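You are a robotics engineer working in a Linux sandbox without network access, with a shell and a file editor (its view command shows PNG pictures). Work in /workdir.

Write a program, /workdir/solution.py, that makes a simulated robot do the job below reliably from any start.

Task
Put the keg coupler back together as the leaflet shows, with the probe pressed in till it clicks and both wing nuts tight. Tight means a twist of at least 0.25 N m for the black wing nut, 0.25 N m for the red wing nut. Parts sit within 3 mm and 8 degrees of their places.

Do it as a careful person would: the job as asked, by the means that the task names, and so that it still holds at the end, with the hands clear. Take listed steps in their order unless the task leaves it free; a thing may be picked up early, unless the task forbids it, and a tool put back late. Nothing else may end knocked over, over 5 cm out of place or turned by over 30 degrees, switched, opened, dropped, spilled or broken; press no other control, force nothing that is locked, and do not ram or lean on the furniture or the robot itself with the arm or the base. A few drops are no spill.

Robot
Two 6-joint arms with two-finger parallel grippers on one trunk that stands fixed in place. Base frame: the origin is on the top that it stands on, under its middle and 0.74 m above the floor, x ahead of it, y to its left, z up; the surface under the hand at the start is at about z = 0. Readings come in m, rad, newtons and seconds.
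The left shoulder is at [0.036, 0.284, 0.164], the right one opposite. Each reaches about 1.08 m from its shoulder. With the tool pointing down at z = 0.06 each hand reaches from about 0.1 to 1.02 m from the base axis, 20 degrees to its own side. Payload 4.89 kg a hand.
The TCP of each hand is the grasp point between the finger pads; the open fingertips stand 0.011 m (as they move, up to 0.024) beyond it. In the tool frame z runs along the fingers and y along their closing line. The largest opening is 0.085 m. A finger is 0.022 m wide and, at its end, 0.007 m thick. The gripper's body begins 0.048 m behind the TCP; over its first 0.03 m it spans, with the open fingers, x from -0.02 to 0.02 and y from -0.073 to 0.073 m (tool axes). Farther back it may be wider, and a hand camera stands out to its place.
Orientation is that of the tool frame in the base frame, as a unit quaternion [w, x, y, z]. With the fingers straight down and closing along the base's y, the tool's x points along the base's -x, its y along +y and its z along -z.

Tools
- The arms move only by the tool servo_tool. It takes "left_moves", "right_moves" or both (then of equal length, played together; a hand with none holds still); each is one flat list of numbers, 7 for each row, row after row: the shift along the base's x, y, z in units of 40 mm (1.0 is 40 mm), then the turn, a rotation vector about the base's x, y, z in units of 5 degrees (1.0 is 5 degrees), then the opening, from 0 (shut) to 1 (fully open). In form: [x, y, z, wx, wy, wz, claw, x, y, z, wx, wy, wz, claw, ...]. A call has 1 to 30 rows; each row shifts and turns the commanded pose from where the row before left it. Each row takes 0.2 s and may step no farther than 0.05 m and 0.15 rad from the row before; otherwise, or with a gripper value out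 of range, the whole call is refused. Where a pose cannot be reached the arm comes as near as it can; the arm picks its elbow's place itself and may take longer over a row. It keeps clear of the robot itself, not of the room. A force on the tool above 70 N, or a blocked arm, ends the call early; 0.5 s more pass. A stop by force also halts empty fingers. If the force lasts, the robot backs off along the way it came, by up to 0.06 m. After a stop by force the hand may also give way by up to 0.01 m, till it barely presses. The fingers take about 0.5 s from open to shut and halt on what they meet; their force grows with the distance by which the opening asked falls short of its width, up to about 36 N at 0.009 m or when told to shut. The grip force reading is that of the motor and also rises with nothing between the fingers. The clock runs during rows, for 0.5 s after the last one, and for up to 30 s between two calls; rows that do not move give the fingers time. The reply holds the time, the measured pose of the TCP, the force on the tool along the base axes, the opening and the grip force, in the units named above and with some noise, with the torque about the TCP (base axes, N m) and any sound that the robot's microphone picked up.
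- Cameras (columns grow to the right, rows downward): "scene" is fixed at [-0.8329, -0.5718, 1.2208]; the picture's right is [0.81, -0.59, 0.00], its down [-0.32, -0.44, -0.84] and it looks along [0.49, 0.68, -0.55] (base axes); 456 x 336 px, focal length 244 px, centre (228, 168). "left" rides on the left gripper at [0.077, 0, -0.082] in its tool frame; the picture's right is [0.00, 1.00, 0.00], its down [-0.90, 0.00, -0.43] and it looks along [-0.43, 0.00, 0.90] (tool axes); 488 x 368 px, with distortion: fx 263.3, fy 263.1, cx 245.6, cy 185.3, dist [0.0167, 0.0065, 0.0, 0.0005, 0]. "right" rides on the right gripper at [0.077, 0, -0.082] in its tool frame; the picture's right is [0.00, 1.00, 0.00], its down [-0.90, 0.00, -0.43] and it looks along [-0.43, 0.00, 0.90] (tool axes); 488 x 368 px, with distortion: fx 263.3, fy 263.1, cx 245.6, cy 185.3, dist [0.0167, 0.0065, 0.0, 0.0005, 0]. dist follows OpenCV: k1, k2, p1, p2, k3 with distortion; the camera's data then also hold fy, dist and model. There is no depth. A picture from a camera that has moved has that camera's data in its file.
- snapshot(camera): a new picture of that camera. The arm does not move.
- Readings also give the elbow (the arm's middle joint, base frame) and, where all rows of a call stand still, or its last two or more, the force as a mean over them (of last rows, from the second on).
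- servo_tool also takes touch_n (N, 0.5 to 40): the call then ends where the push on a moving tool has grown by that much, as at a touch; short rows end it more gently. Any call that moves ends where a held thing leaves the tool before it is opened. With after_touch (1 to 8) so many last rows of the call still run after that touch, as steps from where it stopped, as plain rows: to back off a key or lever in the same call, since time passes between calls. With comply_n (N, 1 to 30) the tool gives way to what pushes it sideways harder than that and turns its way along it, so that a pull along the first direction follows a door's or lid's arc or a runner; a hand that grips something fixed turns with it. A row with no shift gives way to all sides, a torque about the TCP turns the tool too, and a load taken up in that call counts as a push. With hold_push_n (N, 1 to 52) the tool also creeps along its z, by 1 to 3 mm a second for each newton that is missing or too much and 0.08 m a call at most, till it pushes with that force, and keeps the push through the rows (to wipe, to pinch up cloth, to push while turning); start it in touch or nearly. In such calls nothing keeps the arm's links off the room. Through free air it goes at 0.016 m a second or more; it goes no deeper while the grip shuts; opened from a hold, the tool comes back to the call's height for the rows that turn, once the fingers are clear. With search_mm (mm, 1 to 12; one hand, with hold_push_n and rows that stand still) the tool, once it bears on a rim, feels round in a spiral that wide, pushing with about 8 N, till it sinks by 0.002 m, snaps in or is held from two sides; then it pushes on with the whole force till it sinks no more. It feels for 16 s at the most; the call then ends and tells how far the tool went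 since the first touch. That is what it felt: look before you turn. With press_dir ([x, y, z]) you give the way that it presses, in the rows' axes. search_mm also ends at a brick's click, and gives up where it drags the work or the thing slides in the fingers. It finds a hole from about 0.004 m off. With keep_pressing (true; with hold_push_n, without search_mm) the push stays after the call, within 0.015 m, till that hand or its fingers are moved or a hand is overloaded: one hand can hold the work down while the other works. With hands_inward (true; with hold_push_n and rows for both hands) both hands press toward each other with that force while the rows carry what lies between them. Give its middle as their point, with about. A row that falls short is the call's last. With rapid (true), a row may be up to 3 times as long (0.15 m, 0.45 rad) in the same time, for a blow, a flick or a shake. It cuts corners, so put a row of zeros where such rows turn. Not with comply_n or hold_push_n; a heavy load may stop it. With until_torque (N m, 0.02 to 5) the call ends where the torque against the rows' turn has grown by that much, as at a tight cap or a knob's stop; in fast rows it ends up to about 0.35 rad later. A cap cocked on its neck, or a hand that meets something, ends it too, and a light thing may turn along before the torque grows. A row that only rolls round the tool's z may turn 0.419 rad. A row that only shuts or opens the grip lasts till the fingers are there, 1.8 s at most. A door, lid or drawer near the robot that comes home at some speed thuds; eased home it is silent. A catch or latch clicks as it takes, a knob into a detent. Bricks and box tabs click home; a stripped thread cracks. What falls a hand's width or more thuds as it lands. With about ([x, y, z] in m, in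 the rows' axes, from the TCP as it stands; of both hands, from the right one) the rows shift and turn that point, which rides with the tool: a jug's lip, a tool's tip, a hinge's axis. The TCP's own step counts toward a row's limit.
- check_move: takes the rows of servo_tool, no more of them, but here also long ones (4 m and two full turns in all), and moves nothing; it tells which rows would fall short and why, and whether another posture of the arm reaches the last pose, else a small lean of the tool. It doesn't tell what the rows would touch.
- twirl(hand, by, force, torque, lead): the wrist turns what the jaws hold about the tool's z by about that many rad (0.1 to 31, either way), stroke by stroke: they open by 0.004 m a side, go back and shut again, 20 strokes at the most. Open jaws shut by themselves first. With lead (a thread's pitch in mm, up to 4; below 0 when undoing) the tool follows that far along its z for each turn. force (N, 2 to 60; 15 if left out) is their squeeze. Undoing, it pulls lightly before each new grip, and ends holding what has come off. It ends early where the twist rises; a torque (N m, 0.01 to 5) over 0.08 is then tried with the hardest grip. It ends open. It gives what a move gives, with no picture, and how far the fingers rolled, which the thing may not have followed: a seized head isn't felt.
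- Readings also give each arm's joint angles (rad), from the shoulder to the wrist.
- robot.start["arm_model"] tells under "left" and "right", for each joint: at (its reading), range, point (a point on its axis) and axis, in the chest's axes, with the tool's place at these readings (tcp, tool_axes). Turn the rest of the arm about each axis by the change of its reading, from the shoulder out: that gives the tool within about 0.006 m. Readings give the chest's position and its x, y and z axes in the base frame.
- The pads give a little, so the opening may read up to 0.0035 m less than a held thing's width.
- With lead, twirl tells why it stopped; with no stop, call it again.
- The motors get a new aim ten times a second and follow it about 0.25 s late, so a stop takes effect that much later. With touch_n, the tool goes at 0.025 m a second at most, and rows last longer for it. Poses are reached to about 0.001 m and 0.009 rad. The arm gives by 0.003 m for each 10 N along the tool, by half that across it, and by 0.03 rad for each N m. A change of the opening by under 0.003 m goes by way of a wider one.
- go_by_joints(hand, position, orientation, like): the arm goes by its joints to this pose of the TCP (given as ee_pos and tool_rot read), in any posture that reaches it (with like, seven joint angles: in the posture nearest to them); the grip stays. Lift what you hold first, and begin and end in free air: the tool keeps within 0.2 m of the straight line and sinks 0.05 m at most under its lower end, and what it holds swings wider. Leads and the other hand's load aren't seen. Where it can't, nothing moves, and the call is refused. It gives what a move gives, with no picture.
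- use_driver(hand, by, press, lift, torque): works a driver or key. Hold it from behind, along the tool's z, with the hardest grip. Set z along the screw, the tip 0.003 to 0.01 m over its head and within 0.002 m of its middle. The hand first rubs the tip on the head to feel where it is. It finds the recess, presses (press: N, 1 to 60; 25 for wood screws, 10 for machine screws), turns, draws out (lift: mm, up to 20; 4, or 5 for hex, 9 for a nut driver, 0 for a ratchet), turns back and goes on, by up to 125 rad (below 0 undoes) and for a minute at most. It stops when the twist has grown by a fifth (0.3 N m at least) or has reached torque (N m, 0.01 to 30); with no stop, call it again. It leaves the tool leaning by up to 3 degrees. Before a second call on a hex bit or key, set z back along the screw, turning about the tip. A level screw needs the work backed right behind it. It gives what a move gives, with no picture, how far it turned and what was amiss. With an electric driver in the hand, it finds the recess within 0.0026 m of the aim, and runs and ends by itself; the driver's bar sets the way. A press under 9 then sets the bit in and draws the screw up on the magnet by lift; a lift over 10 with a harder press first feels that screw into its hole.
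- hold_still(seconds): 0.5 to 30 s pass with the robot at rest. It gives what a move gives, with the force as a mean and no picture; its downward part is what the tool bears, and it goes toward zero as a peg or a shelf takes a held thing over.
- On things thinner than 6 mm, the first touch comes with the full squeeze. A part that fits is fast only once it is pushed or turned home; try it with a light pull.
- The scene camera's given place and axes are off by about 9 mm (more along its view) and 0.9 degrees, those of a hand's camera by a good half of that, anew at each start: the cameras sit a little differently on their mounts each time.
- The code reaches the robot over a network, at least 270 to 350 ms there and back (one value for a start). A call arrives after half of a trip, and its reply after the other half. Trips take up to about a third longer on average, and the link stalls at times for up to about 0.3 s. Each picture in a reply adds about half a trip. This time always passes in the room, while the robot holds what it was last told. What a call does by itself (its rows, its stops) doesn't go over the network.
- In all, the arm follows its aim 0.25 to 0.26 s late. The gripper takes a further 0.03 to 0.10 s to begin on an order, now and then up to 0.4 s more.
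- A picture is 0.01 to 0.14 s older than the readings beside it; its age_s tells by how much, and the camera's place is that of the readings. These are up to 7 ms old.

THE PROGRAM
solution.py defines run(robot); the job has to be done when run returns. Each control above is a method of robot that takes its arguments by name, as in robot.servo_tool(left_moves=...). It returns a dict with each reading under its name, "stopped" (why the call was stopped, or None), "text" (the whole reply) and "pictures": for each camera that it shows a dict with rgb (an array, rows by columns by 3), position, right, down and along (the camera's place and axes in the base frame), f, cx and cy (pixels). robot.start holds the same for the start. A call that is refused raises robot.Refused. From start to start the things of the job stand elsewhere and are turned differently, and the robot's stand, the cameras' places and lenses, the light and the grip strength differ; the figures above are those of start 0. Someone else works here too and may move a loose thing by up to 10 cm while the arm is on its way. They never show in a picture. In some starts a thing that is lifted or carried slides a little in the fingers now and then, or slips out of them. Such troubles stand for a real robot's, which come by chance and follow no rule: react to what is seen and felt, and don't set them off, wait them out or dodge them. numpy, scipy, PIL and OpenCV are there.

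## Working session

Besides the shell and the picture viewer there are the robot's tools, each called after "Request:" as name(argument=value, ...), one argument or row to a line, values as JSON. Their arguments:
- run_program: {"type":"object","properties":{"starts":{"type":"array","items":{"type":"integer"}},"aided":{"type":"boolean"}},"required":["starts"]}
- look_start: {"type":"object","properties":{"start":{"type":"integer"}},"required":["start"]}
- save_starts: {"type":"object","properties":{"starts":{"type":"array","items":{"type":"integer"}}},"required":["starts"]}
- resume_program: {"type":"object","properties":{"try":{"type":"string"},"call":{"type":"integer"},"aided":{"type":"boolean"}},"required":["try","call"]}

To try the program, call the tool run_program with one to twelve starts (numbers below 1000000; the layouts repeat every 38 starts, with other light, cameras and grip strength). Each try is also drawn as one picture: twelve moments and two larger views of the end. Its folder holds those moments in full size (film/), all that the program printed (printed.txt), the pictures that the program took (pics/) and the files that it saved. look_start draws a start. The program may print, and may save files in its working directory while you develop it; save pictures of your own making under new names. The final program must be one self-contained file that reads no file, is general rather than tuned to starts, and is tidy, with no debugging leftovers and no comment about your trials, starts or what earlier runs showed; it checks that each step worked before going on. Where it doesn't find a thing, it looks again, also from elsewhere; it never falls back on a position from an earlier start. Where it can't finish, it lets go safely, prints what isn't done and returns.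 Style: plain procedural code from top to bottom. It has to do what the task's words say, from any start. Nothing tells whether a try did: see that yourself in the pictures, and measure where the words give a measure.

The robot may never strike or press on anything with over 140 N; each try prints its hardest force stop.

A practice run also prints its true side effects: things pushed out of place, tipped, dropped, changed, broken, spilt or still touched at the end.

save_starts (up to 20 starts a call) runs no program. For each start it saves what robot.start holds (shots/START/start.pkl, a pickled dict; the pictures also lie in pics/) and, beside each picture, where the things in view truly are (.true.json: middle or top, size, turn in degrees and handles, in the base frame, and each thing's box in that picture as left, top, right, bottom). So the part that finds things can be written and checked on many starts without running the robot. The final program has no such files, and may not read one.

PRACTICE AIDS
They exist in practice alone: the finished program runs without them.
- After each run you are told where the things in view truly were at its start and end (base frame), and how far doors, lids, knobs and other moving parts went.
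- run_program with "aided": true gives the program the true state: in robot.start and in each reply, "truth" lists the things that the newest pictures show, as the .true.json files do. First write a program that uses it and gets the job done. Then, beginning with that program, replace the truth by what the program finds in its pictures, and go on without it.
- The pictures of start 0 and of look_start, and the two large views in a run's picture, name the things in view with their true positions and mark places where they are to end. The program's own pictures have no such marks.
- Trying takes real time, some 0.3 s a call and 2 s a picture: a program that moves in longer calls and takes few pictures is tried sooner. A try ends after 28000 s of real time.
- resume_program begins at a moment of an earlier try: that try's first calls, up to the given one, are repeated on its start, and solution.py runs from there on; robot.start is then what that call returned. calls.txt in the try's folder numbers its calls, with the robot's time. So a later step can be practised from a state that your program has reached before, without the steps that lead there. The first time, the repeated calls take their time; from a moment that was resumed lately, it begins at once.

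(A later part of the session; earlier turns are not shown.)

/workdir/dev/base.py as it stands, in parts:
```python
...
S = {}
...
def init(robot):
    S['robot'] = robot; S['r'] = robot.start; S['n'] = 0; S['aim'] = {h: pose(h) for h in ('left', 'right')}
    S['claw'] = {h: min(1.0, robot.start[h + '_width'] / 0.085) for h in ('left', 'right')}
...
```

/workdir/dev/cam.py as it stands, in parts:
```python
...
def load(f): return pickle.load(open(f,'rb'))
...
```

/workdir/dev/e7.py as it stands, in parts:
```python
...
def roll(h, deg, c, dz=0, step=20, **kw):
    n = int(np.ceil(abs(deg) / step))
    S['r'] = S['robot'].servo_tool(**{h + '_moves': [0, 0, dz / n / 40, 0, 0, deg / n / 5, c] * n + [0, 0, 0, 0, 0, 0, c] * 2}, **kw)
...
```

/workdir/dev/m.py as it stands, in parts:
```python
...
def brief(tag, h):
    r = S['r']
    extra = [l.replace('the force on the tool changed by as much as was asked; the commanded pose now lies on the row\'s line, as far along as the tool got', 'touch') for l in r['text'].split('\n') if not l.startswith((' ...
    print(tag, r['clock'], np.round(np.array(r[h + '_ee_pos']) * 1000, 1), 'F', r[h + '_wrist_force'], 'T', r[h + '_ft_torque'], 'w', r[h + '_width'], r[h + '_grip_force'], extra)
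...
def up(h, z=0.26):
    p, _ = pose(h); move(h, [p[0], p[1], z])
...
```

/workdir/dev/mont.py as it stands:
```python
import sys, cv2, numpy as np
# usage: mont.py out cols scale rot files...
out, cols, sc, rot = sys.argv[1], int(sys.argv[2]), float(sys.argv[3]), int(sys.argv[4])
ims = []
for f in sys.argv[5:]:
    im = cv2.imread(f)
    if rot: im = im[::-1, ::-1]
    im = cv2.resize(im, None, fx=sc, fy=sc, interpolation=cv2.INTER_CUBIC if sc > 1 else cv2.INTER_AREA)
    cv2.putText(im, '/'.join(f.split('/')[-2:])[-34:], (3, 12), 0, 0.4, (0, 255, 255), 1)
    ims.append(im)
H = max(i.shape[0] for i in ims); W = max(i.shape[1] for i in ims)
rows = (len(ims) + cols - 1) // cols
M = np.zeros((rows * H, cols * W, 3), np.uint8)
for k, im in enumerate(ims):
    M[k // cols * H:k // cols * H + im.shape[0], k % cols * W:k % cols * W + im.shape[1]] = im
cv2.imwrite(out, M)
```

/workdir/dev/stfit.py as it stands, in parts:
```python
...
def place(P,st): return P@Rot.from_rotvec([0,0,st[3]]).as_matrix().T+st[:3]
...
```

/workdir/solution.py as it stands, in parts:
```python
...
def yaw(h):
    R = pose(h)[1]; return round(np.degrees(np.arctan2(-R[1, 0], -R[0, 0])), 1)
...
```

View /workdir/v/a.png

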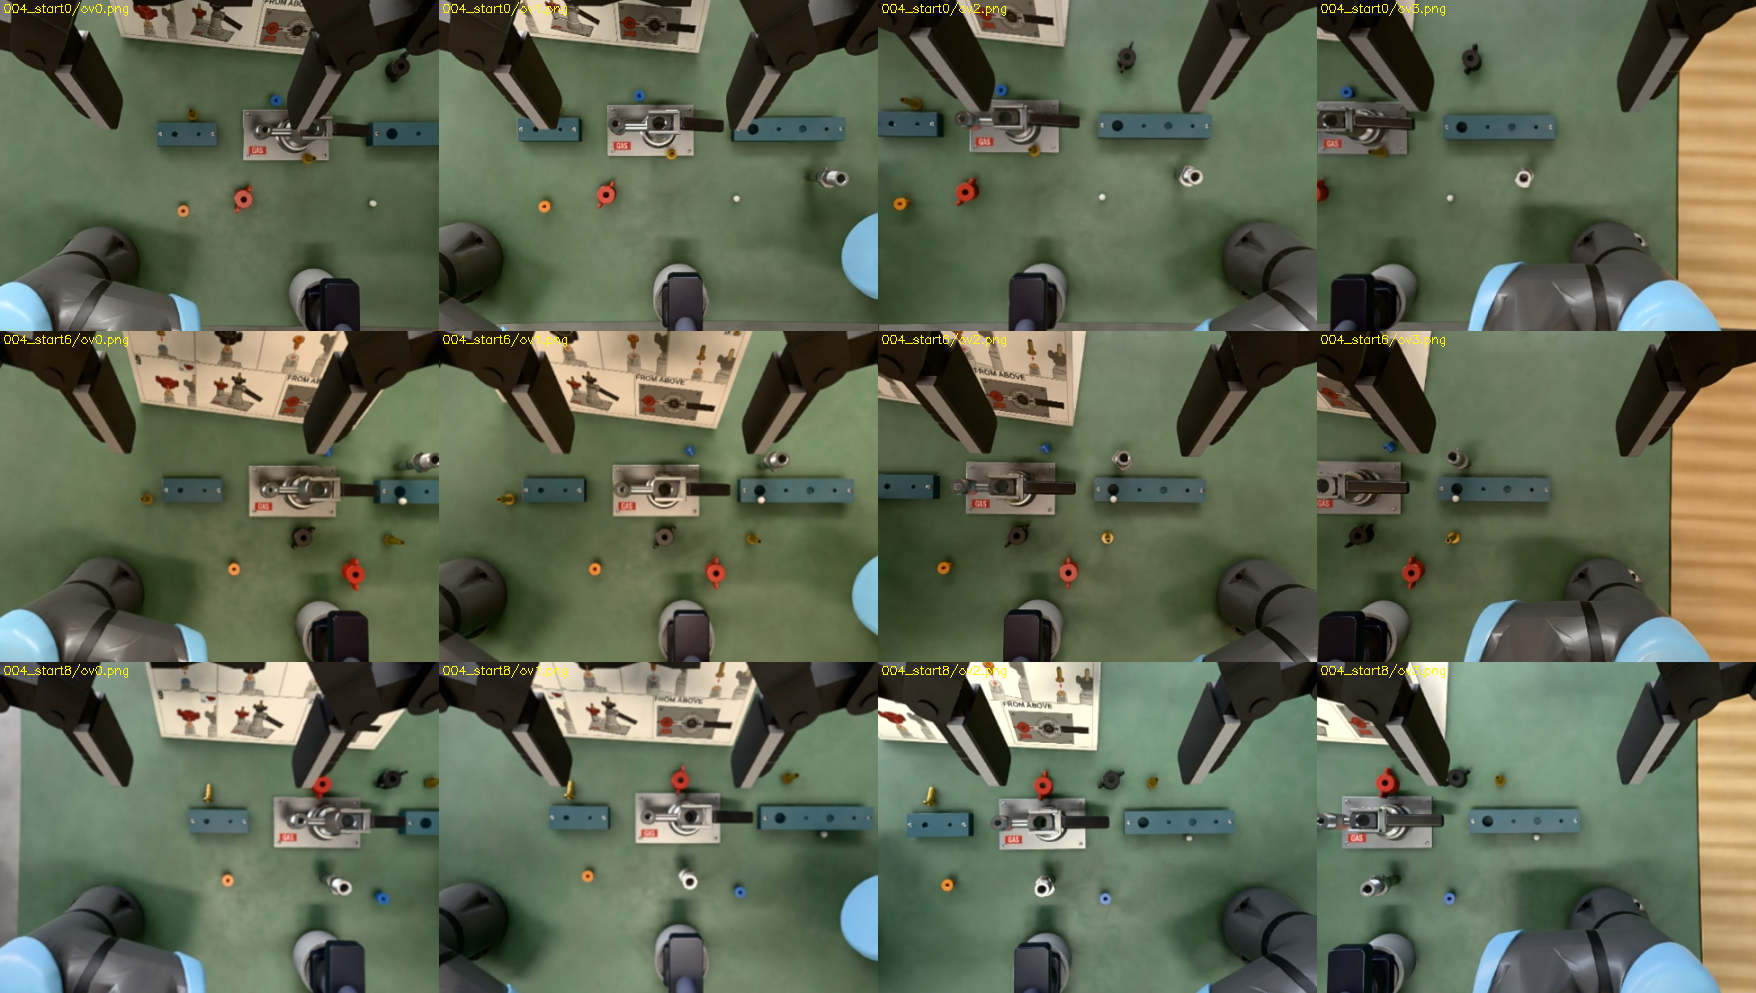

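```bash
cd /workdir; python3 - <<'E'
import json,glob
for s in range(20):
    f=glob.glob(f'runs/00[45]_start{s}/things.json')[0]
    T=json.load(open(f))
    if s==0: print(json.dumps(T)[:1500])
    if isinstance(T,dict): T=list(T.values())
    print(s,' '.join('%s(%d,%d,%d|%s,%s)'%(t['name'][:4],t['centre'][0]*1000,t['centre'][1]*1000,t['centre'][2]*1000,t.get('yaw'),t.get('tilt')) for t in T))
E
cat runs/013_start7/printed.txt | head -30; cat dev/e5.py dev/e6.py
```

```text
[{"name": "check ball", "centre": [0.18, -0.114, 0.006], "size": [0.012, 0.012, 0.012], "yaw": -154.0, "tilt": 0, "foot_top_z": [0.0, 0.012]}, {"name": "ball retainer", "centre": [0.381, 0.077, 0.008], "size": [0.021, 0.021, 0.015], "yaw": 91.0, "tilt": 0, "foot_top_z": [0.0, 0.015]}, {"name": "brass tailpiece", "centre": [0.268, 0.015, 0.023], "size": [0.021, 0.021, 0.037], "yaw": 31.0, "tilt": 0, "foot_top_z": [0.005, 0.042]}, {"name": "gas check valve", "centre": [0.168, 0.257, 0.011], "size": [0.021, 0.021, 0.021], "yaw": 72.0, "tilt": 0, "foot_top_z": [0.0, 0.021]}, {"name": "brass tailpiece", "centre": [0.355, 0.24, 0.018], "size": [0.021, 0.021, 0.037], "yaw": -172.0, "tilt": 0, "foot_top_z": [0.0, 0.037]}, {"name": "black wing nut", "centre": [0.443, -0.158, 0.012], "size": [0.058, 0.034, 0.024], "yaw": 160.0, "tilt": 0, "foot_top_z": [0.0, 0.024]}, {"name": "red wing nut", "centre": [0.19, 0.141, 0.012], "size": [0.058, 0.034, 0.024], "yaw": -30.0, "tilt": 0, "foot_top_z": [0.0, 0.024]}, {"name": "leaflet", "centre": [0.583, 0.161, 0.133], "size": [0.42, 0.193, 0.265], "yaw": -95.0, "tilt": 0, "foot_top_z": [0.0, 0.265]}, {"name": "coupler probe", "centre": [0.224, -0.261, 0.04], "size": [0.036, 0.026, 0.08], "yaw": 153.0, "tilt": 0, "foot_top_z": [0.0, 0.08]}]
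0 chec(180,-114,6|-154.0,0) ball(381,77,8|91.0,0) bras(268,15,23|31.0,0) gas (168,257,11|72.0,0) bras(355,240,18|-172.0,0) blac(443,-158,12|160.0,0) red (190,141,12|-30.0,0) leaf(583,161,133|-95.0,0) coup(224,-261,40|153.0,0)
1 ball(412,-303,8|118.0,0) bras(387,-387,18|-180.0,0) gas (390,159,11|-170.0,0) bras(235,156,18|33.0,0) coup(120,-77,40|117.0,0) blac(195,39,12|-16.0,0) red (94,-148,12|106.0,0) chec(268,-239,6|-107.0,0) leaf(617,-46,133|-91.0,0)
2 bras(379,-410,18|-21.0,0) gas (122,-76,11|-98.0,0) bras(207,182,18|-50.0,0) coup(354,-237,40|28.0,0) blac(194,-18,12|-50.0,0) chec(263,-257,6|140.0,0) ball(212,-243,8|154.0,0) red (433,-45,12|-167.0,0) leaf(603,-74,133|-87.0,0)
3 chec(382,-98,6|161.0,0) bras(278,-171,18|-14.0,0) gas (201,60,11|-97.0,0) bras(183,210,18|-99.0,0) coup(123,-157,40|-110.0,0) blac(175,-65,12|142.0,0) red (402,52,12|-45.0,0) ball(247,-299,8|161.0,0) leaf(582,-43,133|-97.0,0)
4 chec(106,-83,6|-135.0,0) ball(132,-162,8|-153.0,0) gas (76,196,11|34.0,0) bras(220,60,23|-63.0,0) coup(373,165,40|-82.0,0) blac(176,-12,12|-74.0,0) red (119,82,12|-169.0,0) leaf(526,52,133|-93.0,0) bras(307,-312,18|174.0,0)
5 ball(366,-169,8|121.0,0) gas (338,59,16|-44.0,0) bras(311,124,18|-106.0,0) blac(173,-33,12|-125.0,0) red (406,12,12|146.0,0) leaf(592,20,133|-98.0,0) chec(263,-344,6|8.0,0) bras(351,-359,18|178.0,0) coup(413,-255,40|-101.0,0)
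6 chec(247,-141,26|-144.0,0) ball(342,-12,8|-93.0,73) bras(172,-132,18|51.0,0) gas (116,170,11|-156.0,0) bras(248,340,18|-99.0,0) coup(315,-153,40|45.0,0) blac(176,39,12|135.0,0) red (108,-59,12|-180.0,0) leaf(508,134,133|-97.0,0)
7 chec(231,-201,6|48.0,0) ball(357,-68,8|151.0,0) bras(398,4,18|-20.0,0) gas (141,46,11|99.0,0) bras(386,231,18|92.0,0) blac(402,129,12|-160.0,0) red (223,-81,12|40.0,0) leaf(572,70,133|-94.0,0) coup(356,-286,40|148.0,0)
8 ball(119,-117,8|-95.0,0) bras(344,-213,18|-8.0,0) gas (151,181,11|-131.0,0) bras(320,220,8|76.0,101) coup(154,-10,40|-155.0,0) blac(349,-131,12|120.0,0) red (339,1,12|-12.0,0) leaf(517,101,133|-93.0,0) chec(234,-283,6|-135.0,0)
9 ball(100,18,8|30.0,0) bras(276,-30,18|8.0,0) gas (62,69,11|-77.0,0) bras(139,9,18|80.0,0) coup(404,-310,40|140.0,0) blac(307,129,12|-77.0,0) red (137,211,12|-9.0,0) leaf(480,83,133|-98.0,0) chec(181,-257,6|167.0,0)
10 chec(265,-229,6|-34.0,0) ball(292,-141,8|-81.0,0) bras(229,-162,18|-34.0,0) gas (221,192,11|91.0,0) bras(139,-92,18|-35.0,0) blac(400,-147,12|-43.0,0) red (134,57,12|33.0,0) leaf(588,15,133|-95.0,0) coup(267,-364,40|-122.0,0)
11 chec(185,-112,6|131.0,0) ball(321,-164,8|-81.0,0) gas (348,199,11|95.0,0) bras(298,230,18|125.0,0) coup(68,-99,40|68.0,0) blac(382,-119,12|129.0,0) red (130,103,12|-141.0,0) leaf(552,86,133|-93.0,0) bras(264,-318,18|-117.0,0)
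12 chec(285,-109,6|-123.0,0) bras(264,10,23|64.0,0) gas (100,187,11|-101.0,0) bras(296,311,18|155.0,0) coup(153,-98,40|-46.0,0) blac(82,-122,12|153.0,0) red (287,215,12|-128.0,0) leaf(478,102,133|-85.0,0) ball(253,-359,8|166.0,0)
13 chec(185,-221,6|49.0,0) ball(143,-115,8|147.0,0) gas (150,-22,11|-85.0,0) bras(252,-85,18|7.0,0) blac(56,-129,12|25.0,0) red (318,265,12|-176.0,0) leaf(559,-180,133|-99.0,0) bras(392,-355,18|-136.0,0) coup(242,-322,40|-88.0,0)
14 chec(208,-151,6|76.0,0) ball(259,-166,8|-152.0,0) bras(409,-108,18|-160.0,0) gas (257,313,11|-141.0,0) bras(276,-80,18|-138.0,0) coup(162,-225,40|-25.0,0) blac(214,-51,12|129.0,0) red (31,106,12|-144.0,0) leaf(584,-38,133|-97.0,0)
15 chec(400,-219,6|-108.0,0) ball(252,-222,8|91.0,0) bras(195,-243,18|79.0,0) gas (256,148,11|99.0,0) bras(288,230,18|-95.0,0) blac(139,-125,12|-56.0,0) red (378,-165,12|-8.0,0) coup(216,-318,40|17.0,0) leaf(576,-31,133|-94.0,0)
16 chec(122,105,6|134.0,0) gas (125,160,11|180.0,0) bras(283,388,18|-36.0,0) coup(230,-193,40|89.0,0) blac(216,-48,12|69.0,0) red (439,106,12|-115.0,0) leaf(615,100,133|-91.0,0) ball(398,-18,8|-134.0,0) bras(270,-293,18|-104.0,0)
17 chec(220,-124,6|44.0,0) ball(413,-65,8|100.0,0) bras(133,-144,18|-16.0,0) gas (385,-62,7|-127.0,70) bras(227,-46,18|157.0,0) coup(76,-68,40|-57.0,0) blac(423,-320,12|-148.0,0) red (190,119,12|60.0,0) leaf(592,-5,133|-87.0,0)
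18 chec(355,-157,6|16.0,0) ball(391,15,8|56.0,0) gas (151,185,11|171.0,0) bras(233,-17,8|92.0,101) blac(113,-74,12|-82.0,0) red (161,6,12|53.0,0) leaf(589,12,133|-84.0,0) bras(379,-248,18|-136.0,0) coup(431,-38,40|155.0,0)
19 chec(80,111,6|11.0,0) ball(237,-34,8|-3.0,0) gas (216,96,16|123.0,0) bras(143,44,18|160.0,0) coup(317,-14,40|97.0,0) blac(159,-20,12|138.0,0) red (305,403,12|113.0,0) leaf(530,113,133|-85.0,0) bras(176,-270,18|-34.0,0)
push 218.1 [315.   39.2 151.4] F [-1.8, 1.6, 3.6] T [0.14, 0.05, 0.03] w 0.0343 32.7 []
n0 [('ball retainer', [0.315, 0.039, 0.123], 1, 151.0), ('brass tailpiece', [0.316, 0.038, 0.145], 1, 93.0), ('coupler probe', [0.315, 0.04, 0.086], 1, 91.0), ('black wing nut', [0.315, 0.039, 0.135], 1, -180.0)]
turn 220.9 [315.1  39.2 151. ] F [-1.6, 3.9, 3.3] T [0.18, 0.15, 0.02] w 0.0343 32.8 []
-89.8
n1 [('ball retainer', [0.315, 0.038, 0.123], 1, 151.0), ('brass tailpiece', [0.315, 0.038, 0.145], 1, 93.0), ('coupler probe', [0.315, 0.04, 0.086], 1, 90.0), ('black wing nut', [0.315, 0.039, 0.134], 1, 91.0)]
regrip 228.7 [315.5  39.6 149.8] F [-0.9, -0.2, 0.4] T [0.0, 0.02, 0.0] w 0.0339 34.1 []
turn 232.4 [314.7  39.5 148.6] F [-2.2, 3.0, 3.9] T [0.08, 0.13, -0.02] w 0.0339 34.9 []
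-90.3
n2 [('ball retainer', [0.315, 0.04, 0.123], 0, 148.0), ('brass tailpiece', [0.316, 0.04, 0.145], 0, 93.0), ('coupler probe', [0.315, 0.04, 0.086], 0, 89.0), ('black wing nut', [0.315, 0.04, 0.133], 0, -90.0)]
regrip 240.3 [315.7  39.  147.2] F [-0.5, -0.3, -0.1] T [0.03, 0.0, 0.01] w 0.0339 34.0 []
turn 244.0 [315.4  39.8 146.4] F [-4.6, 6.3, 3.8] T [0.08, 0.27, 0.0] w 0.0339 34.8 []
-89.6
n3 [('ball retainer', [0.315, 0.039, 0.123], 1, 149.0), ('brass tailpiece', [0.316, 0.038, 0.145], 1, 93.0), ('coupler probe', [0.315, 0.04, 0.086], 1, 89.0), ('black wing nut', [0.315, 0.039, 0.132], 1, 90.0)]
regrip 251.9 [316.1  39.  144.8] F [-2.1, 2.3, 0.7] T [0.12, 0.1, 0.0] w 0.0338 34.2 []
turn 255.6 [315.6  39.3 143.7] F [-3.7, 1.2, 4.0] T [0.09, 0.31, 0.02] w 0.0338 34.3 []
-89.6
n4 [('ball retainer', [0.315, 0.039, 0.123], 1, 148.0), ('brass tailpiece', [0.316, 0.038, 0.145], 1, 93.0), ('coupler probe', [0.315, 0.04, 0.086], 1, 89.0), ('black wing nut', [0.315, 0.039, 0.131], 1, -88.0)]
regrip 263.4 [315.7  39.2 142.4] F [-3.2, 0.7, 2.3] T [0.02, 0.13, 0.01] w 0.0343 34.9 []
turn 267.0 [315.5  39.2 141.5] F [-3.2, 2.8, 6.5] T [0.17, 0.22, 0.01] w 0.0343 34.6 []
-90.0
n5 [('ball retainer', [0.315, 0.039, 0.123], 1, 147.0), ('brass tailpiece', [0.316, 0.038, 0.145], 1, 92.0), ('coupler probe', [0.315, 0.04, 0.086], 1, 88.0), ('black wing nut', [0.315, 0.039, 0.13], 1, 93.0)]
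regrip 274.8 [315.7  38.5 140.2] F [-0.2, 0.4, 0.2] T [0.0, 0.01, -0.02] w 0.0342 34.0 []
turn 278.4 [315.4  40.1 139.5] F [-2.8, 5.9, 4.6] T [0.21, 0.16, 0.02] w 0.0342 33.9 []
-90.4
n6 [('ball retainer', [0.315, 0.039, 0.123], 1, 148.0), ('brass tailpiece', [0.316, 0.038, 0.145], 1, 93.0), ('coupler probe', [0.315, 0.04, 0.086], 1, 89.0), ('black wing nut', [0.315, 0.039, 0.13], 1, -86.0)]
regrip 286.3 [315.7  38.2 139.2] F [-3.5, -1.5, 3.0] T [-0.12, 0.15, 0.02] w 0.0338 34.6 []
turn 289.2 [316.5  38.5 138.6] F [1.7, -1.2, 0.1] T [0.01, -0.03, -0.03] w 0.0329 32.7 ['stopped in row 10 (left hand): the torque grew by the amount asked; the commanded pose is now the measured one']
-41.1
nend [('ball retainer', [0.315, 0.04, 0.123], 0, 151.0), ('brass tailpiece', [0.315, 0.039, 0.145], 0, 95.0), ('coupler probe', [0.315, 0.04, 0.086], 0, 92.0), ('black wing nut', [0.315, 0.04, 0.129], 0, 158.0)]
def run(robot):
    init(robot)
    h = 'right'
    move('left', [0.35, 0.45, 0.38], DOWN)
    move(h, [0.3, -0.15, 0.2], DOWN)
    S['r'] = robot.hold_still(seconds=0.5)
    p0, R0 = pose(h); cmd = np.zeros(3)
    def go(tag, d, n=1, still=1, **kw):
        nonlocal cmd
        d = np.array(d, float); cmd += d
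        S['r'] = robot.servo_tool(right_moves=[float(x) for x in list(d / 40 / n) + [0, 0, 0, 1]] * n + [0, 0, 0, 0, 0, 0, 1] * still, **kw)
        p, R = pose(h)
        print(tag, cmd.round(1), 'err', ((p - p0) * 1000 - cmd).round(1), np.degrees(Rot.from_matrix(R @ DOWN.T).as_rotvec()).round(1), S['r']['clock'])
    for i in range(4): go('zero', [0, 0, 0])
    for i in range(14): go('x.2', [0.2, 0, 0])
    for i in range(8): go('y2', [0, 2 * (-1) ** i, 0])
    for i in range(8): go('z20', [0, 0, -20 * (-1) ** i], n=4)
    for i in range(6): go('z20t', [0, 0, -20 * (-1) ** i], n=4, touch_n=3)
    for i in range(8): go('z2', [0, 0, -2])
    for k in range(4):
        tgt = np.array([0.3 + 0.02 * k, -0.15 + 0.03 * k, 0.2]); 
        for i in range(6):
            d = (tgt - pose(h)[0]) * 1000
            S['r'] = robot.servo_tool(right_moves=[float(x) for x in list(d / 80) + [0, 0, 0, 1]] * 2 + [0, 0, 0, 0, 0, 0, 1])
            print('loop', k, i, ((pose(h)[0] - tgt) * 1000).round(1))
def run(robot):
    init(robot)
    park('left'); park('right'); h = 'right'
    pick(h, 'probe', [.356, -.286], 58, .0244, .054, .05)
    xy = ST[h]
    move(h, [*xy, 0.26], tool(0)); move(h, [*xy, .0905 + .054 + tip(.0244) + .012]); brief('over', h)
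    move(h, [*xy, .0905 + .009 - 0.004 + tip(.0244)], step=0.003, touch_n=22); brief('probe touch', h)
    claw(h, 0.04); up(h)
    pick(h, 'ball', [.231, -.201], 0, .012, .002, .035)
    put(h, 'ball', 0, 0, .012, .1255 + .004)
    claw(h, 0.02); up(h)
    pick(h, 'retainer', [.357, -.068], 0, .021, .008, .035)
    put(h, 'retainer', 0, 0, .021, .1255, drop=0.018)
    claw(h, 0.035); up(h)
    park('right'); h = 'left'
    pick(h, 'tailpiece', [.386, .231], 0, .0104, .016, .035)
    o = watch(h, 0, 0.13)
    put(h, 'tail', 0, 0, .0104, .1295 + .0125); truthline(o, 't0')
    claw(h, 0.03); brief('released', h); up(h); truthline(o, 't1')
    pick(h, 'black', [.402, .129], 20, .034, .005, .055)
    put(h, 'black', 0, 0, .034, .117 + .005, drop=0.05); truthline(o, 'n0')
```

```bash
cd /workdir; python3 dev/mont.py v/a.png 4 1 1 runs/009_start7/{probe,ball,retainer,tailpiece,black}_{pre,held}.png runs/013_start7/n0.png runs/013_start7/nend.png
```

```text
(no output)
```

View /workdir/v/a.png

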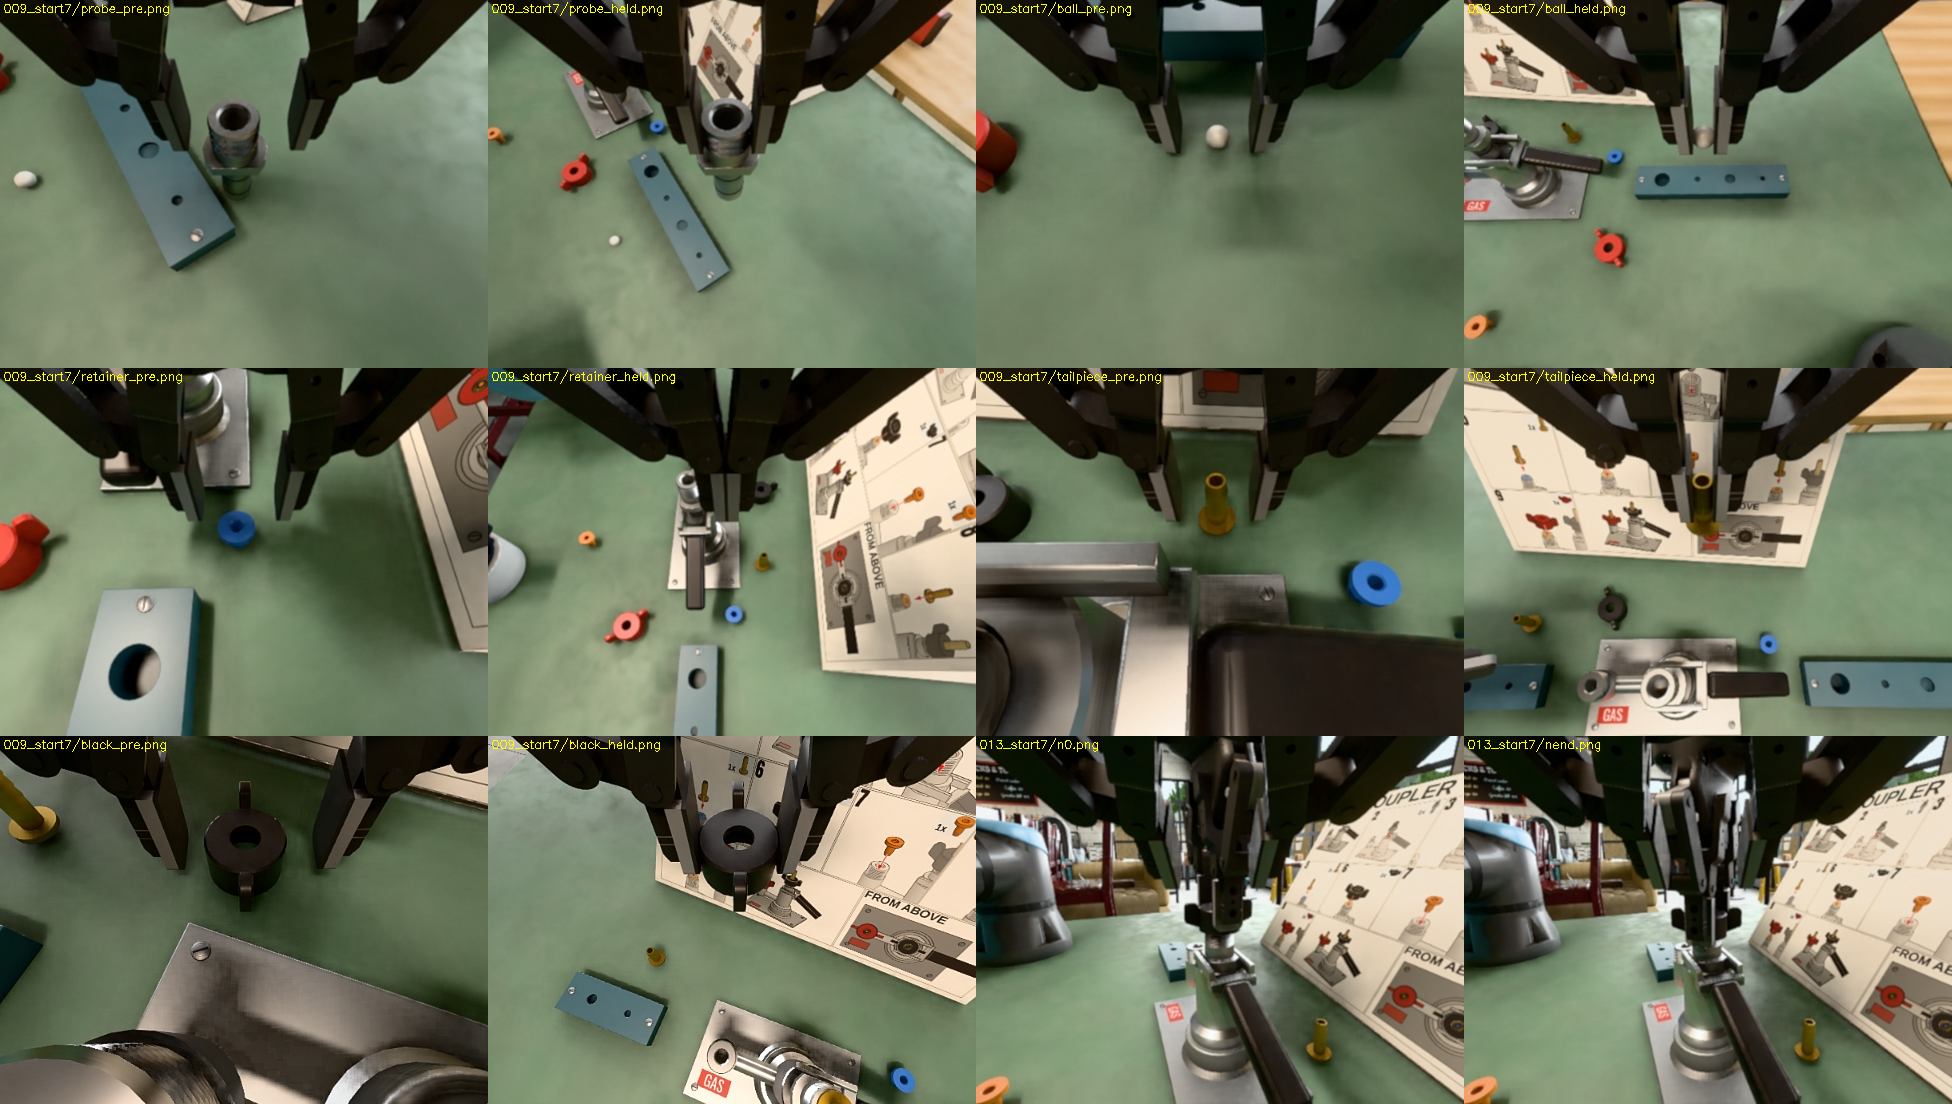

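```bash
cd /workdir; tail -5 runs/013_start7/calls.txt | cut -c1-200; cat > dev/e8.py <<'E'
def run(robot):
    r = robot.hold_still(seconds=0.5); robot.start.update(r)
    init(robot); h = 'left'; S['claw'][h] = 0
    brief('start', h); print(yaw(h)); print([k for k in r], r['left joints allow a turn about the tool\'s z of'] if 'left joints allow a turn about the tool\'s z of' in r else '')
    c = robot.check_move(left_moves=[0, 0, 3, 0, 0, 0, 1, 0, 0, 0, 0, 0, 20, 1]); print({k: v for k, v in c.items() if not k.startswith(('left', 'right', 'chest'))})
    c = robot.check_move(left_moves=[0, 0, 3, 0, 0, 0, 1, 0, 0, 0, 0, 0, -20, 1, 0, 0, 0, 0, 0, -20, 1, -7, 0, 0, 0, 0, 0, 1]); print({k: v for k, v in c.items() if not k.startswith(('left', 'right', 'chest'))})
    for i in range(24):
        S['r'] = robot.servo_tool(left_moves=[0, 0, 0, 0, 0, -0.2, 0] * 3 + [0] * 21)
        t = [t for t in robot.snapshot(camera='right')['truth'] if 'black' in t['name'] or 'probe' in t['name']] if i % 2 else []
        print(yaw(h), S['r']['left_ft_torque'], S['r']['left_wrist_force'], S['r']['left_width'], [x['yaw'] for x in t], 'heard' in S['r']['text'])
E
cat dev/base.py dev/m.py dev/e8.py > solution.py
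```

```text
138 280.8 s snapshot
139 284.3 s servo_tool
140 286.3 s servo_tool
141 289.2 s servo_tool
142 289.6 s snapshot
```

Request:
resume_program(
  try="013_start7",
  call=142,
  aided=true,
)

```text
start 7: the program crashed; ended at 291 s after 1 calls; force stops 0; side effects: cp nut beer is still touched; picture: runs/014_start7/film.png
truly, at the start (base frame, m): brass tailpiece middle [0.398, 0.004, 0.018], turned -20.0 degrees; black wing nut middle [0.402, 0.129, 0.012], turned -160.0 degrees; leaflet middle [0.572, 0.07, 0.133], turned -94.0 degrees
truly, at the end (base frame, m): ball retainer middle [0.315, 0.04, 0.123], turned 151.0 degrees; brass tailpiece middle [0.398, 0.004, 0.018], turned -20.0 degrees; gas check valve middle [0.141, 0.046, 0.011], turned 99.0 degrees; brass tailpiece middle [0.315, 0.039, 0.145], turned 95.0 degrees; coupler probe middle [0.315, 0.04, 0.086], turned 92.0 degrees; black wing nut middle [0.315, 0.04, 0.129], turned 158.0 degrees; red wing nut middle [0.223, -0.081, 0.012], turned 40.0 degrees; leaflet middle [0.572, 0.07, 0.133], turned -94.0 degrees
start 291.1 [316.5  38.6 138.4] F [0.7, -1.3, 1.6] T [-0.03, -0.11, 0.02] w 0.0332 32.6 []
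Traceback (most recent call last):
  File "solution.py", line 107, in run
    brief('start', h); print(yaw(h)); print([k for k in r], r['left joints allow a turn about the tool\'s z of'] if 'left joints allow a turn about the tool\'s z of' in r else '')
                             ^^^
NameError: name 'yaw' is not defined
```

```bash
cd /workdir; head -5 dev/e7.py >> dev/m.py; tail -6 dev/m.py; cat dev/base.py dev/m.py dev/e8.py > solution.py; python3 -m py_compile solution.py && echo ok
```

```text
    move(h, [*xy, ztip + tip(w) - 0.003], step=0.002, touch_n=force); brief(name + ' touch', h)
def yaw(h):
    R = pose(h)[1]; return round(np.degrees(np.arctan2(-R[1, 0], -R[0, 0])), 1)
def roll(h, deg, c, dz=0, step=20, **kw):
    n = int(np.ceil(abs(deg) / step))
    S['r'] = S['robot'].servo_tool(**{h + '_moves': [0, 0, dz / n / 40, 0, 0, deg / n / 5, c] * n + [0, 0, 0, 0, 0, 0, c] * 2}, **kw)
ok
```

Request:
resume_program(
  try="013_start7",
  call=142,
  aided=true,
)

```text
start 7: the program ran to its end; ended at 348 s after 39 calls; force stops 0; side effects: cp nut beer is still touched; picture: runs/015_start7/film.png
truly, at the start (base frame, m): brass tailpiece middle [0.398, 0.004, 0.018], turned -20.0 degrees; black wing nut middle [0.402, 0.129, 0.012], turned -160.0 degrees; leaflet middle [0.572, 0.07, 0.133], turned -94.0 degrees
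truly, at the end (base frame, m): brass tailpiece middle [0.398, 0.004, 0.018], turned -20.0 degrees; gas check valve middle [0.141, 0.046, 0.011], turned 99.0 degrees; brass tailpiece middle [0.315, 0.039, 0.145], turned 87.0 degrees; coupler probe middle [0.315, 0.04, 0.086], turned 86.0 degrees; black wing nut middle [0.315, 0.04, 0.129], turned 121.0 degrees; red wing nut middle [0.223, -0.081, 0.012], turned 40.0 degrees; leaflet middle [0.572, 0.07, 0.133], turned -94.0 degrees
.021, 0.037], 'yaw': -20.0, 'tilt': 0, 'foot_top_z': [0.0, 0.037]}, {'name': 'gas check valve', 'centre': [0.141, 0.046, 0.011], 'size': [0.021, 0.021, 0.021], 'yaw': 99.0, 'tilt': 0, 'foot_top_z': [0.0, 0.021]}, {'name': 'brass tailpiece', 'centre': [0.315, 0.039, 0.145], 'size': [0.021, 0.021, 0.037], 'yaw': 95.0, 'tilt': 0, 'foot_top_z': [0.126, 0.163]}, {'name': 'coupler probe', 'centre': [0.315, 0.04, 0.086], 'size': [0.036, 0.026, 0.08], 'yaw': 92.0, 'tilt': 0, 'foot_top_z': [0.046, 0.126]}, {'name': 'black wing nut', 'centre': [0.315, 0.04, 0.129], 'size': [0.058, 0.034, 0.024], 'yaw': 158.0, 'tilt': 0, 'foot_top_z': [0.117, 0.141]}, {'name': 'red wing nut', 'centre': [0.223, -0.081, 0.012], 'size': [0.058, 0.034, 0.024], 'yaw': 40.0, 'tilt': 0, 'foot_top_z': [0.0, 0.024]}, {'name': 'leaflet', 'centre': [0.572, 0.07, 0.133], 'size': [0.42, 0.193, 0.265], 'yaw': -94.0, 'tilt': 0, 'foot_top_z': [0.0, 0.265]}], 'pictures': {}}
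-43.8 [0.03, -0.25, 0.08] [4.6, 0.1, -0.4] 0.0332 [] False
-46.7 [-0.01, -0.03, 0.25] [0.3, 0.4, -0.3] 0.0332 [87.0, 153.0] False
-49.3 [0.07, -0.02, 0.44] [1.1, 2.3, 0.5] 0.0335 [] False
-52.1 [-0.15, 0.0, 0.45] [-1.2, -3.4, 0.1] 0.0335 [86.0, 151.0] False
-55.2 [0.03, 0.0, 0.41] [-0.9, 0.6, 3.5] 0.0339 [] False
-58.3 [0.05, 0.0, 0.36] [-1.4, -0.7, 0.1] 0.0339 [86.0, 150.0] False
-61.3 [0.0, -0.03, 0.28] [-0.5, -0.7, -0.3] 0.0339 [] False
-64.8 [-0.03, -0.01, 0.34] [-0.1, -1.9, -0.5] 0.0339 [87.0, 149.0] False
-67.3 [-0.06, -0.01, 0.39] [0.0, -1.0, -0.8] 0.0334 [] False
-70.3 [0.01, 0.0, 0.37] [-3.3, -3.2, 0.4] 0.0334 [87.0, 149.0] False
-73.6 [-0.04, 0.01, 0.36] [-0.4, -3.6, 0.1] 0.0334 [] False
-76.2 [-0.1, 0.03, 0.41] [-1.6, -4.5, -0.2] 0.0334 [86.0, 148.0] False
-78.8 [-0.01, -0.03, 0.7] [-2.7, -2.9, 0.1] 0.0334 [] False
-81.7 [-0.05, -0.01, 0.72] [-3.0, -1.4, -0.7] 0.0334 [86.0, 145.0] False
-84.7 [-0.06, 0.06, 0.76] [-3.8, -1.6, 1.0] 0.0336 [] False
-87.4 [0.01, 0.16, 0.84] [-4.1, 2.4, 0.2] 0.0336 [86.0, 141.0] False
-90.3 [0.0, 0.14, 0.91] [-2.8, 2.0, 0.0] 0.0336 [] False
-93.3 [0.16, 0.17, 0.94] [-3.2, 2.5, -0.6] 0.0336 [86.0, 137.0] False
-96.1 [0.15, 0.15, 1.1] [-2.3, 2.1, -0.3] 0.0336 [] False
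-99.2 [0.16, 0.14, 1.21] [-6.5, 3.0, -0.4] 0.0336 [86.0, 132.0] False
-101.9 [-0.03, 0.14, 1.31] [-6.1, 2.5, 0.3] 0.0336 [] False
-104.8 [-0.07, 0.1, 1.34] [-4.5, -0.3, 0.2] 0.0336 [86.0, 127.0] False
-107.2 [0.04, 0.2, 1.43] [-4.8, 1.0, -0.8] 0.0336 [] False
-110.3 [-0.01, 0.0, 1.53] [-5.6, 0.1, 0.0] 0.0336 [86.0, 121.0] False
```

```bash
cd /workdir; head -5 runs/015_start7/printed.txt | sed "s/'truth'.*//" | cut -c1-1500
```

```text
start 291.1 [316.5  38.6 138.4] F [0.9, -1.6, 1.6] T [-0.03, -0.1, 0.02] w 0.0332 32.6 []
-41.1
['stopped', 'text', 'clock', 'left_ee_pos', 'left_tool_rot', 'left_wrist_force', 'left_mean force', 'left_ft_torque', 'left_width', 'left_grip_force', 'left_joint angles', 'left_elbow', 'right_ee_pos', 'right_tool_rot', 'right_wrist_force', 'right_mean force', 'right_ft_torque', 'right_width', 'right_grip_force', 'right_joint angles', 'right_elbow', 'chest position', 'chest axes', 
{'stopped': None, 'text': 'every row is in reach', 'every row is in reach': '', 
{'stopped': None, 'text': 'left hand would fall short: row 3, 4 (row 3: joint 6 at its end (1 is at the shoulder); short by 0.002 m and 0.454 rad; another posture of the arm reaches the last pose)', 
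```

```bash
mkdir -p /workdir/src; cd /workdir; cat > src/a_geometry.py <<'E'
"""Put the keg coupler back together as its leaflet shows.

Lengths are in mm and angles in degrees. Poses are 4 x 4 matrices in the coupler's frame: its origin lies on the
table under the main bore, y points to the gas port and z up. Each arm finds that frame with its own camera.
"""
import itertools
from functools import lru_cache

import cv2
import numpy as np
from numpy.linalg import inv, norm
from scipy.spatial import ConvexHull
from scipy.spatial.transform import Rotation


# ---------------------------------------------------------------- poses and convex shapes

def frame(place=(0, 0, 0), turn=(0, 0, 0)):
    """The pose with this origin and this rotation vector."""
    pose = np.eye(4)
    pose[:3, :3] = Rotation.from_rotvec(turn, degrees=True).as_matrix()
    pose[:3, 3] = place
    return pose


def spin(angle):
    return frame(turn=(0, 0, angle))


def raised(pose, height):
    return frame((0, 0, height)) @ pose


def placed(pose, place):
    """The same orientation at another place."""
    pose = pose.copy()
    pose[:3, 3] = place
    return pose


def apply(pose, points):
    return np.asarray(points) @ pose[:3, :3].T + pose[:3, 3]


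def turn_between(first, second):
    return Rotation.from_matrix(second[:3, :3] @ first[:3, :3].T).as_rotvec(degrees=True)


def tilt_of(pose):
    return np.degrees(np.arccos(np.clip(pose[2, 2], -1, 1)))


def heading_of(pose):
    return np.degrees(np.arctan2(pose[1, 0], pose[0, 0]))


def along_edge(start, end, spacing):
    count = int(np.ceil(norm(end - start) / spacing))
    return start + np.outer((np.arange(count) + 0.5) / count, end - start)


def piece(corners, spacing=3.0):
    """A convex shape: its planes, and points on its edges with the edge's way and the normals of its two faces."""
    corners = np.array(corners, float)
    hull = ConvexHull(corners)
    normals = hull.equations[:, :3]
    edges = []
    for face, neighbours in enumerate(hull.neighbors):
        for k, other in enumerate(neighbours):
            if face < other and normals[face] @ normals[other] < 0.9999:
                start, end = corners[np.delete(hull.simplices[face], k)]
                way = (end - start) / norm(end - start)
                edges += [(point, way, normals[face], normals[other]) for point in along_edge(start, end, spacing)]
    edges = np.array(edges)
    corners = corners[hull.vertices]
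    middle = (corners.min(0) + corners.max(0)) / 2
    return dict(planes=np.unique(hull.equations.round(5), axis=0), edges=edges, corners=corners,
                points=np.vstack([corners, edges[:, 0]]), middle=middle, radius=norm(corners - middle, axis=1).max())


def box(xs, ys, zs, spacing=3.0):
    return piece(list(itertools.product(xs, ys, zs)), spacing)


def circle(radius, z, x=0, y=0, count=24):
    angles = np.arange(count) * 2 * np.pi / count
    radius = radius * 2 / (1 + np.cos(np.pi / count))
    return np.c_[x + radius * np.cos(angles), y + radius * np.sin(angles), np.full(count, z)]


def rectangle(xs, ys, z):
    return np.array([(xs[0], ys[0], z), (xs[1], ys[0], z), (xs[1], ys[1], z), (xs[0], ys[1], z)], float)


def lathe(profile, x=0, y=0, spacing=3.0):
    """A round piece from its (radius, height) pairs."""
    return piece(np.vstack([circle(radius, z, x, y) for radius, z in profile]), spacing)


def prism(xs, section, spacing=3.0):
    """A piece with this (y, z) section between two values of x."""
    return piece([(x, y, z) for x in xs for y, z in section], spacing)


def marks(loops, spacing=3.0):
    """Points and ways along closed lines that can be seen on a surface."""
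    rows = [(point, (end - start) / norm(end - start))
            for loop in loops for start, end in zip(loop, np.roll(loop, -1, axis=0))
            for point in along_edge(start, end, spacing)]
    return np.array(rows).reshape(-1, 2, 3)


def outside(shape, points):
    """How far the points lie outside a piece, at least."""
    return (points @ shape['planes'][:, :3].T + shape['planes'][:, 3]).max(1)


def gap(pieces, pose, bodies, enough):
    """The clearance between pieces at a pose and some (pieces, pose) bodies, counted up to `enough`."""
    middles = np.array([shape['middle'] for shape in pieces])
    radii = np.array([shape['radius'] for shape in pieces])
    least = enough
    for others, other_pose in bodies:
        there = inv(other_pose) @ pose
        back, near = inv(there), apply(there, middles)
        for other in others:
            for k in np.flatnonzero(outside(other, near) - radii < least):
                least = min(least, outside(other, apply(there, pieces[k]['points'])).min(),
                            outside(pieces[k], apply(back, other['points'])).min())
                if least < 0:
                    return least
    return least


def hidden(points, eye, bodies):
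    """Which of the points the bodies hide from an eye."""
    result = np.zeros(len(points), bool)
    for pieces, pose in bodies:
        local = inv(pose)
        start = apply(local, eye)
        rays = apply(local, points) - start
        lengths = norm(rays, axis=1)
        for shape in pieces:
            offset = shape['middle'] - start
            near = np.flatnonzero(offset @ offset - (rays @ offset / lengths) ** 2 < shape['radius'] ** 2)
            height = shape['planes'][:, :3] @ start + shape['planes'][:, 3] + 0.1
            slope = rays[near] @ shape['planes'][:, :3].T + 1e-9
            enter = np.where(slope < 0, -height / slope, 0).max(1, initial=0)
            leave = np.where(slope > 0, -height / slope, 1).min(1, initial=1)
            result[near] |= enter < leave
    return result


# ---------------------------------------------------------------- the coupler, its parts and the hand

GAS_PORT = 72.0
GAS_TOP = 81.5
BODY_TOP = 91.0
PROBE_TOP = 125.5

FLOORS = [((-50, 50), (-69.5, 100), 5), ((-22, 22), (152, 267), 20), ((-22, 22), (-355, -145), 20)]
BLOCK_HOLES = [(187, 3.6), (233, 5.4), (-181, 10.5), (-230, 3.9), (-275, 7.2), (-320, 3.6)]
LABEL = ((-38, -22.2), (55, 88.8))
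TABLE = [box((-900, 900), (-900, 900), (-30, 0), spacing=900)]
STANDS = [box(xs, ys, (0, top)) for xs, ys, top in FLOORS]
BODY = [lathe([(33, 5), (33, 22), (21, 34)]),
        lathe([(21, 30), (21, BODY_TOP)]),
        prism((-7, 7), [(15, 40), (15, 54), (GAS_PORT, 54), (GAS_PORT, 40)]),
        lathe([(14, 33), (14, 64)], y=GAS_PORT),
        lathe([(12, 64), (12, GAS_TOP)], y=GAS_PORT),
        box((14.5, 19), (-36, 17), (88, 101)),
        box((-19, -14.5), (-36, 17), (88, 101)),
        box((-19, 19), (-42, -28), (80, 101)),
        prism((-11, 11), [(-36, 95), (-42, 80), (-118, 44), (-124, 58)])]
STATION = dict(pieces=[], marks=marks(
    [rectangle(xs, ys, top) for xs, ys, top in FLOORS] + [rectangle(*LABEL, 5.2)]
    + [circle(radius, 20, y=y, count=16) for y, radius in BLOCK_HOLES]
    + [circle(12, GAS_TOP, y=GAS_PORT), circle(5.7, GAS_TOP, y=GAS_PORT), circle(10.5, BODY_TOP)], spacing=5))

WING = [(16, 3), (29, 10), (29, 24), (16, 19)]
NUT = dict(pieces=[lathe([(17, 0), (17, 19)])]
           + [piece([(side * x, y, z) for x, z in WING for y in (-2.5, 2.5)]) for side in (1, -1)],
           marks=marks([circle(6.2, 19), circle(12.5, 0)]))
PARTS = {
    'probe': dict(pieces=[lathe([(10, 0), (10, 45)]),
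                          piece(np.clip(np.vstack([circle(18, z, count=48) for z in (45, 52.5)]),
                                        (-99, -13, 0), (99, 13, 99))),
                          lathe([(12.2, 52.5), (12.2, 80)])],
                  marks=marks([circle(7.6, 80)])),
    'ball': dict(pieces=[lathe([(6 * np.sin(a), 6 - 6 * np.cos(a)) for a in np.linspace(0.15, np.pi - 0.15, 11)])],
                 marks=marks([])),
    'retainer': dict(pieces=[lathe([(6.7, 0), (6.7, 11)]), lathe([(10.5, 11), (10.5, 15)])],
                     marks=marks([circle(3.6, 15)])),
    'tailpiece': dict(pieces=[lathe([(3.2, 0), (3.2, 3.5)]), lathe([(10.5, 3.5), (10.5, 6.5)]),
                              lathe([(5.2, 6.5), (5.2, 34), (4.3, 37)])],
                      marks=marks([circle(3.2, 37)])),
    'valve': dict(pieces=[lathe([(3.3, 0), (4.9, 8), (4.9, 16)]), lathe([(10.5, 16), (10.5, 21)])],
                  marks=marks([circle(3.5, 21)])),
    'black nut': NUT,
    'red nut': NUT,
}

DOWN = frame(turn=(0, 180, 0))
CAMERA = frame((77, 0, -82), (0, -25.5, 0)) @ spin(90)
PALM = [lathe([(38, -50), (38, -150)], spacing=8), lathe([(50, -140), (65, -200), (65, -300)], spacing=20),
        box((-57, -30), (-18, 18), (-118, -78), spacing=6), box((30, 102), (-24, 24), (-118, -86), spacing=6),
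        box((66, 102), (-24, 24), (-90, -76), spacing=6)]


def fingertip(width):
    """How far the fingertips stand beyond the tool's point at this opening."""
    return np.sqrt(57.5 ** 2 - (width / 2 - 5.7) ** 2) - 33


@lru_cache(maxsize=None)
def fingers(*widths):
    """The room that both fingers take as they go through these openings."""
    def sections(width):
        face, tip = width / 2, fingertip(width)
        knuckle = [(face + 32, tip - 45), (face + 32, tip - 56), (face + 2, tip - 46)]
        return [[(face, tip), (face + 7.5, tip), (face + 13, tip - 6), (face + 13, tip - 38), (face, tip - 38)],
                [(face + 13, tip - 30), (face + 2, tip - 38)] + knuckle,
                [(64 + width / 10, -66 - width / 4), (64 + width / 10, -92), (10, -85)] + knuckle]
    return [prism((-half, half), [(side * y, z) for width in widths for y, z in sections(width)[k]])
            for side in (1, -1) for k, half in enumerate((11, 15, 20))]
E
cat > dev/ov.py <<'E'
import sys, pickle, glob; sys.path.insert(0,'dev')
exec(open('src/a_geometry.py').read())
from scipy.spatial.transform import Rotation as Rot
HE={'left':frame([2.86,-1.65,9.69],[.518,.559,.091]),'right':frame([-1.77,.92,-8.76],[-.361,.292,.361])}
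BASE={'left':frame([315.09,38.92,-.6]),'right':frame([316.48,40.09,-.6])}
def cam(p,h):
    T=np.eye(4); T[:3,:3]=np.array([p['right'],p['down'],p['along']]).T; T[:3,3]=np.array(p['position'])*1000
    return inv(BASE[h])@T@HE[h]
def pj(p,T,X):
    Xc=apply(inv(T),X); n=Xc[:,:2]/Xc[:,2:]; r2=(n**2).sum(1,keepdims=True); k=p['dist']
    return n*(1+k[0]*r2+k[1]*r2*r2)*[p['f'],p['fy']]+[p['cx'],p['cy']],Xc[:,2]
def draw(f,h,bodies,sc=2,crop=None):
    p=pickle.load(open(f,'rb')); T=cam(p,h); im=cv2.resize(p['rgb'][:,:,::-1],None,fx=sc,fy=sc,interpolation=cv2.INTER_CUBIC)
    im=(255*(im/255.)**.6).astype('u1')
    if callable(bodies): bodies=bodies(p)
    for pcs,pose in bodies:
        e=apply(inv(pose),T[:3,3])
        for s in pcs:
            E=s['edges']; a=((e-E[:,0])*E[:,2]).sum(1)>0; b=((e-E[:,0])*E[:,3]).sum(1)>0
            k=(a!=b)|(a&((E[:,2]*E[:,3]).sum(1)<.8)); X=apply(pose,E[k,0]); X=X[~hidden(X,T[:3,3],bodies)]
            uv,z=pj(p,T,X)
            for u,v in (uv[z>10]+.5)*sc-.5: cv2.circle(im,(int(round(u)),int(round(v))),1,(0,255,255),-1)
    if crop: u,v,r=crop; im=cv2.copyMakeBorder(im,r*sc,r*sc,r*sc,r*sc,0)[v*sc:(v+2*r)*sc,u*sc:(u+2*r)*sc]
    return im[::-1,::-1]
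def toolpose(p,h):
    q=p['rot']; T=np.eye(4); T[:3,:3]=Rot.from_quat([*q[1:],q[0]]).as_matrix(); T[:3,3]=np.array(p['tcp'])*1000; return inv(BASE[h])@T
def sheet(ims,cols,out):
    ims=list(ims)
    while len(ims)%cols: ims.append(0*ims[0])
    cv2.imwrite(out,np.vstack([np.hstack(ims[i:i+cols]) for i in range(0,len(ims),cols)]))
E
python3 dev/mont.py v/a.png 6 0.6 1 runs/006_start7/c??.png runs/007_start7/hand?.png; cat dev/e4.py | tail -14
```

```text
        S['r'] = robot.servo_tool(right_moves=[0, 0, 0.005, 0, 0, 0, 1]); show('tiny', h)
    print(S['r']['text'])
    move('right', [0.35, -0.45, 0.38], DOWN)
    C = np.array([0.315, 0.039, 0.02])
    for h, sg in (('left', 1), ('right', -1)):
        move(h, [0.3, 0.1 * sg, 0.33])
        k = 0
        for yaw, off, d, dy in [(0, 0, 0.4, 0), (0, 0, 0.22, 0.1), (0, 0, 0.22, -0.1), (0, 25, 0.25, 0), (0, 45, 0.25, 0), (-45, 40, 0.25, 0), (-90, 25, 0.25, 0), (-90, 0, 0.25, 0.1), (-90, 25, 0.16, 0.22), (0, 25, 0.16, 0.22), (45, 25, 0.25, 0), (90, 25, 0.25, 0), (90, 0, 0.25, -0.1), (90, 25, 0.16, -0.25), (0, 25, 0.16, -0.25)]:
            view(h, C + [0, dy, 0], yaw, off, d, f'{h}{k:02d}', via=0.16); k += 1
        p0, _ = pose(h); move(h, [p0[0], p0[1], 0.3]); move(h, [0.35, 0.45 * sg, 0.38], DOWN)
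    # the hand, seen by the other one
    for i, (yaw, claw) in enumerate([(0, 1), (-90, 1), (-90, 0.25), (90, 0.25)]):
        move('left', [0.28, 0.12, 0.22], tool(yaw), claw=claw)
        view('right', [0.28, 0.12, 0.29], 90, 90, 0.33, f'hand{i}')
```

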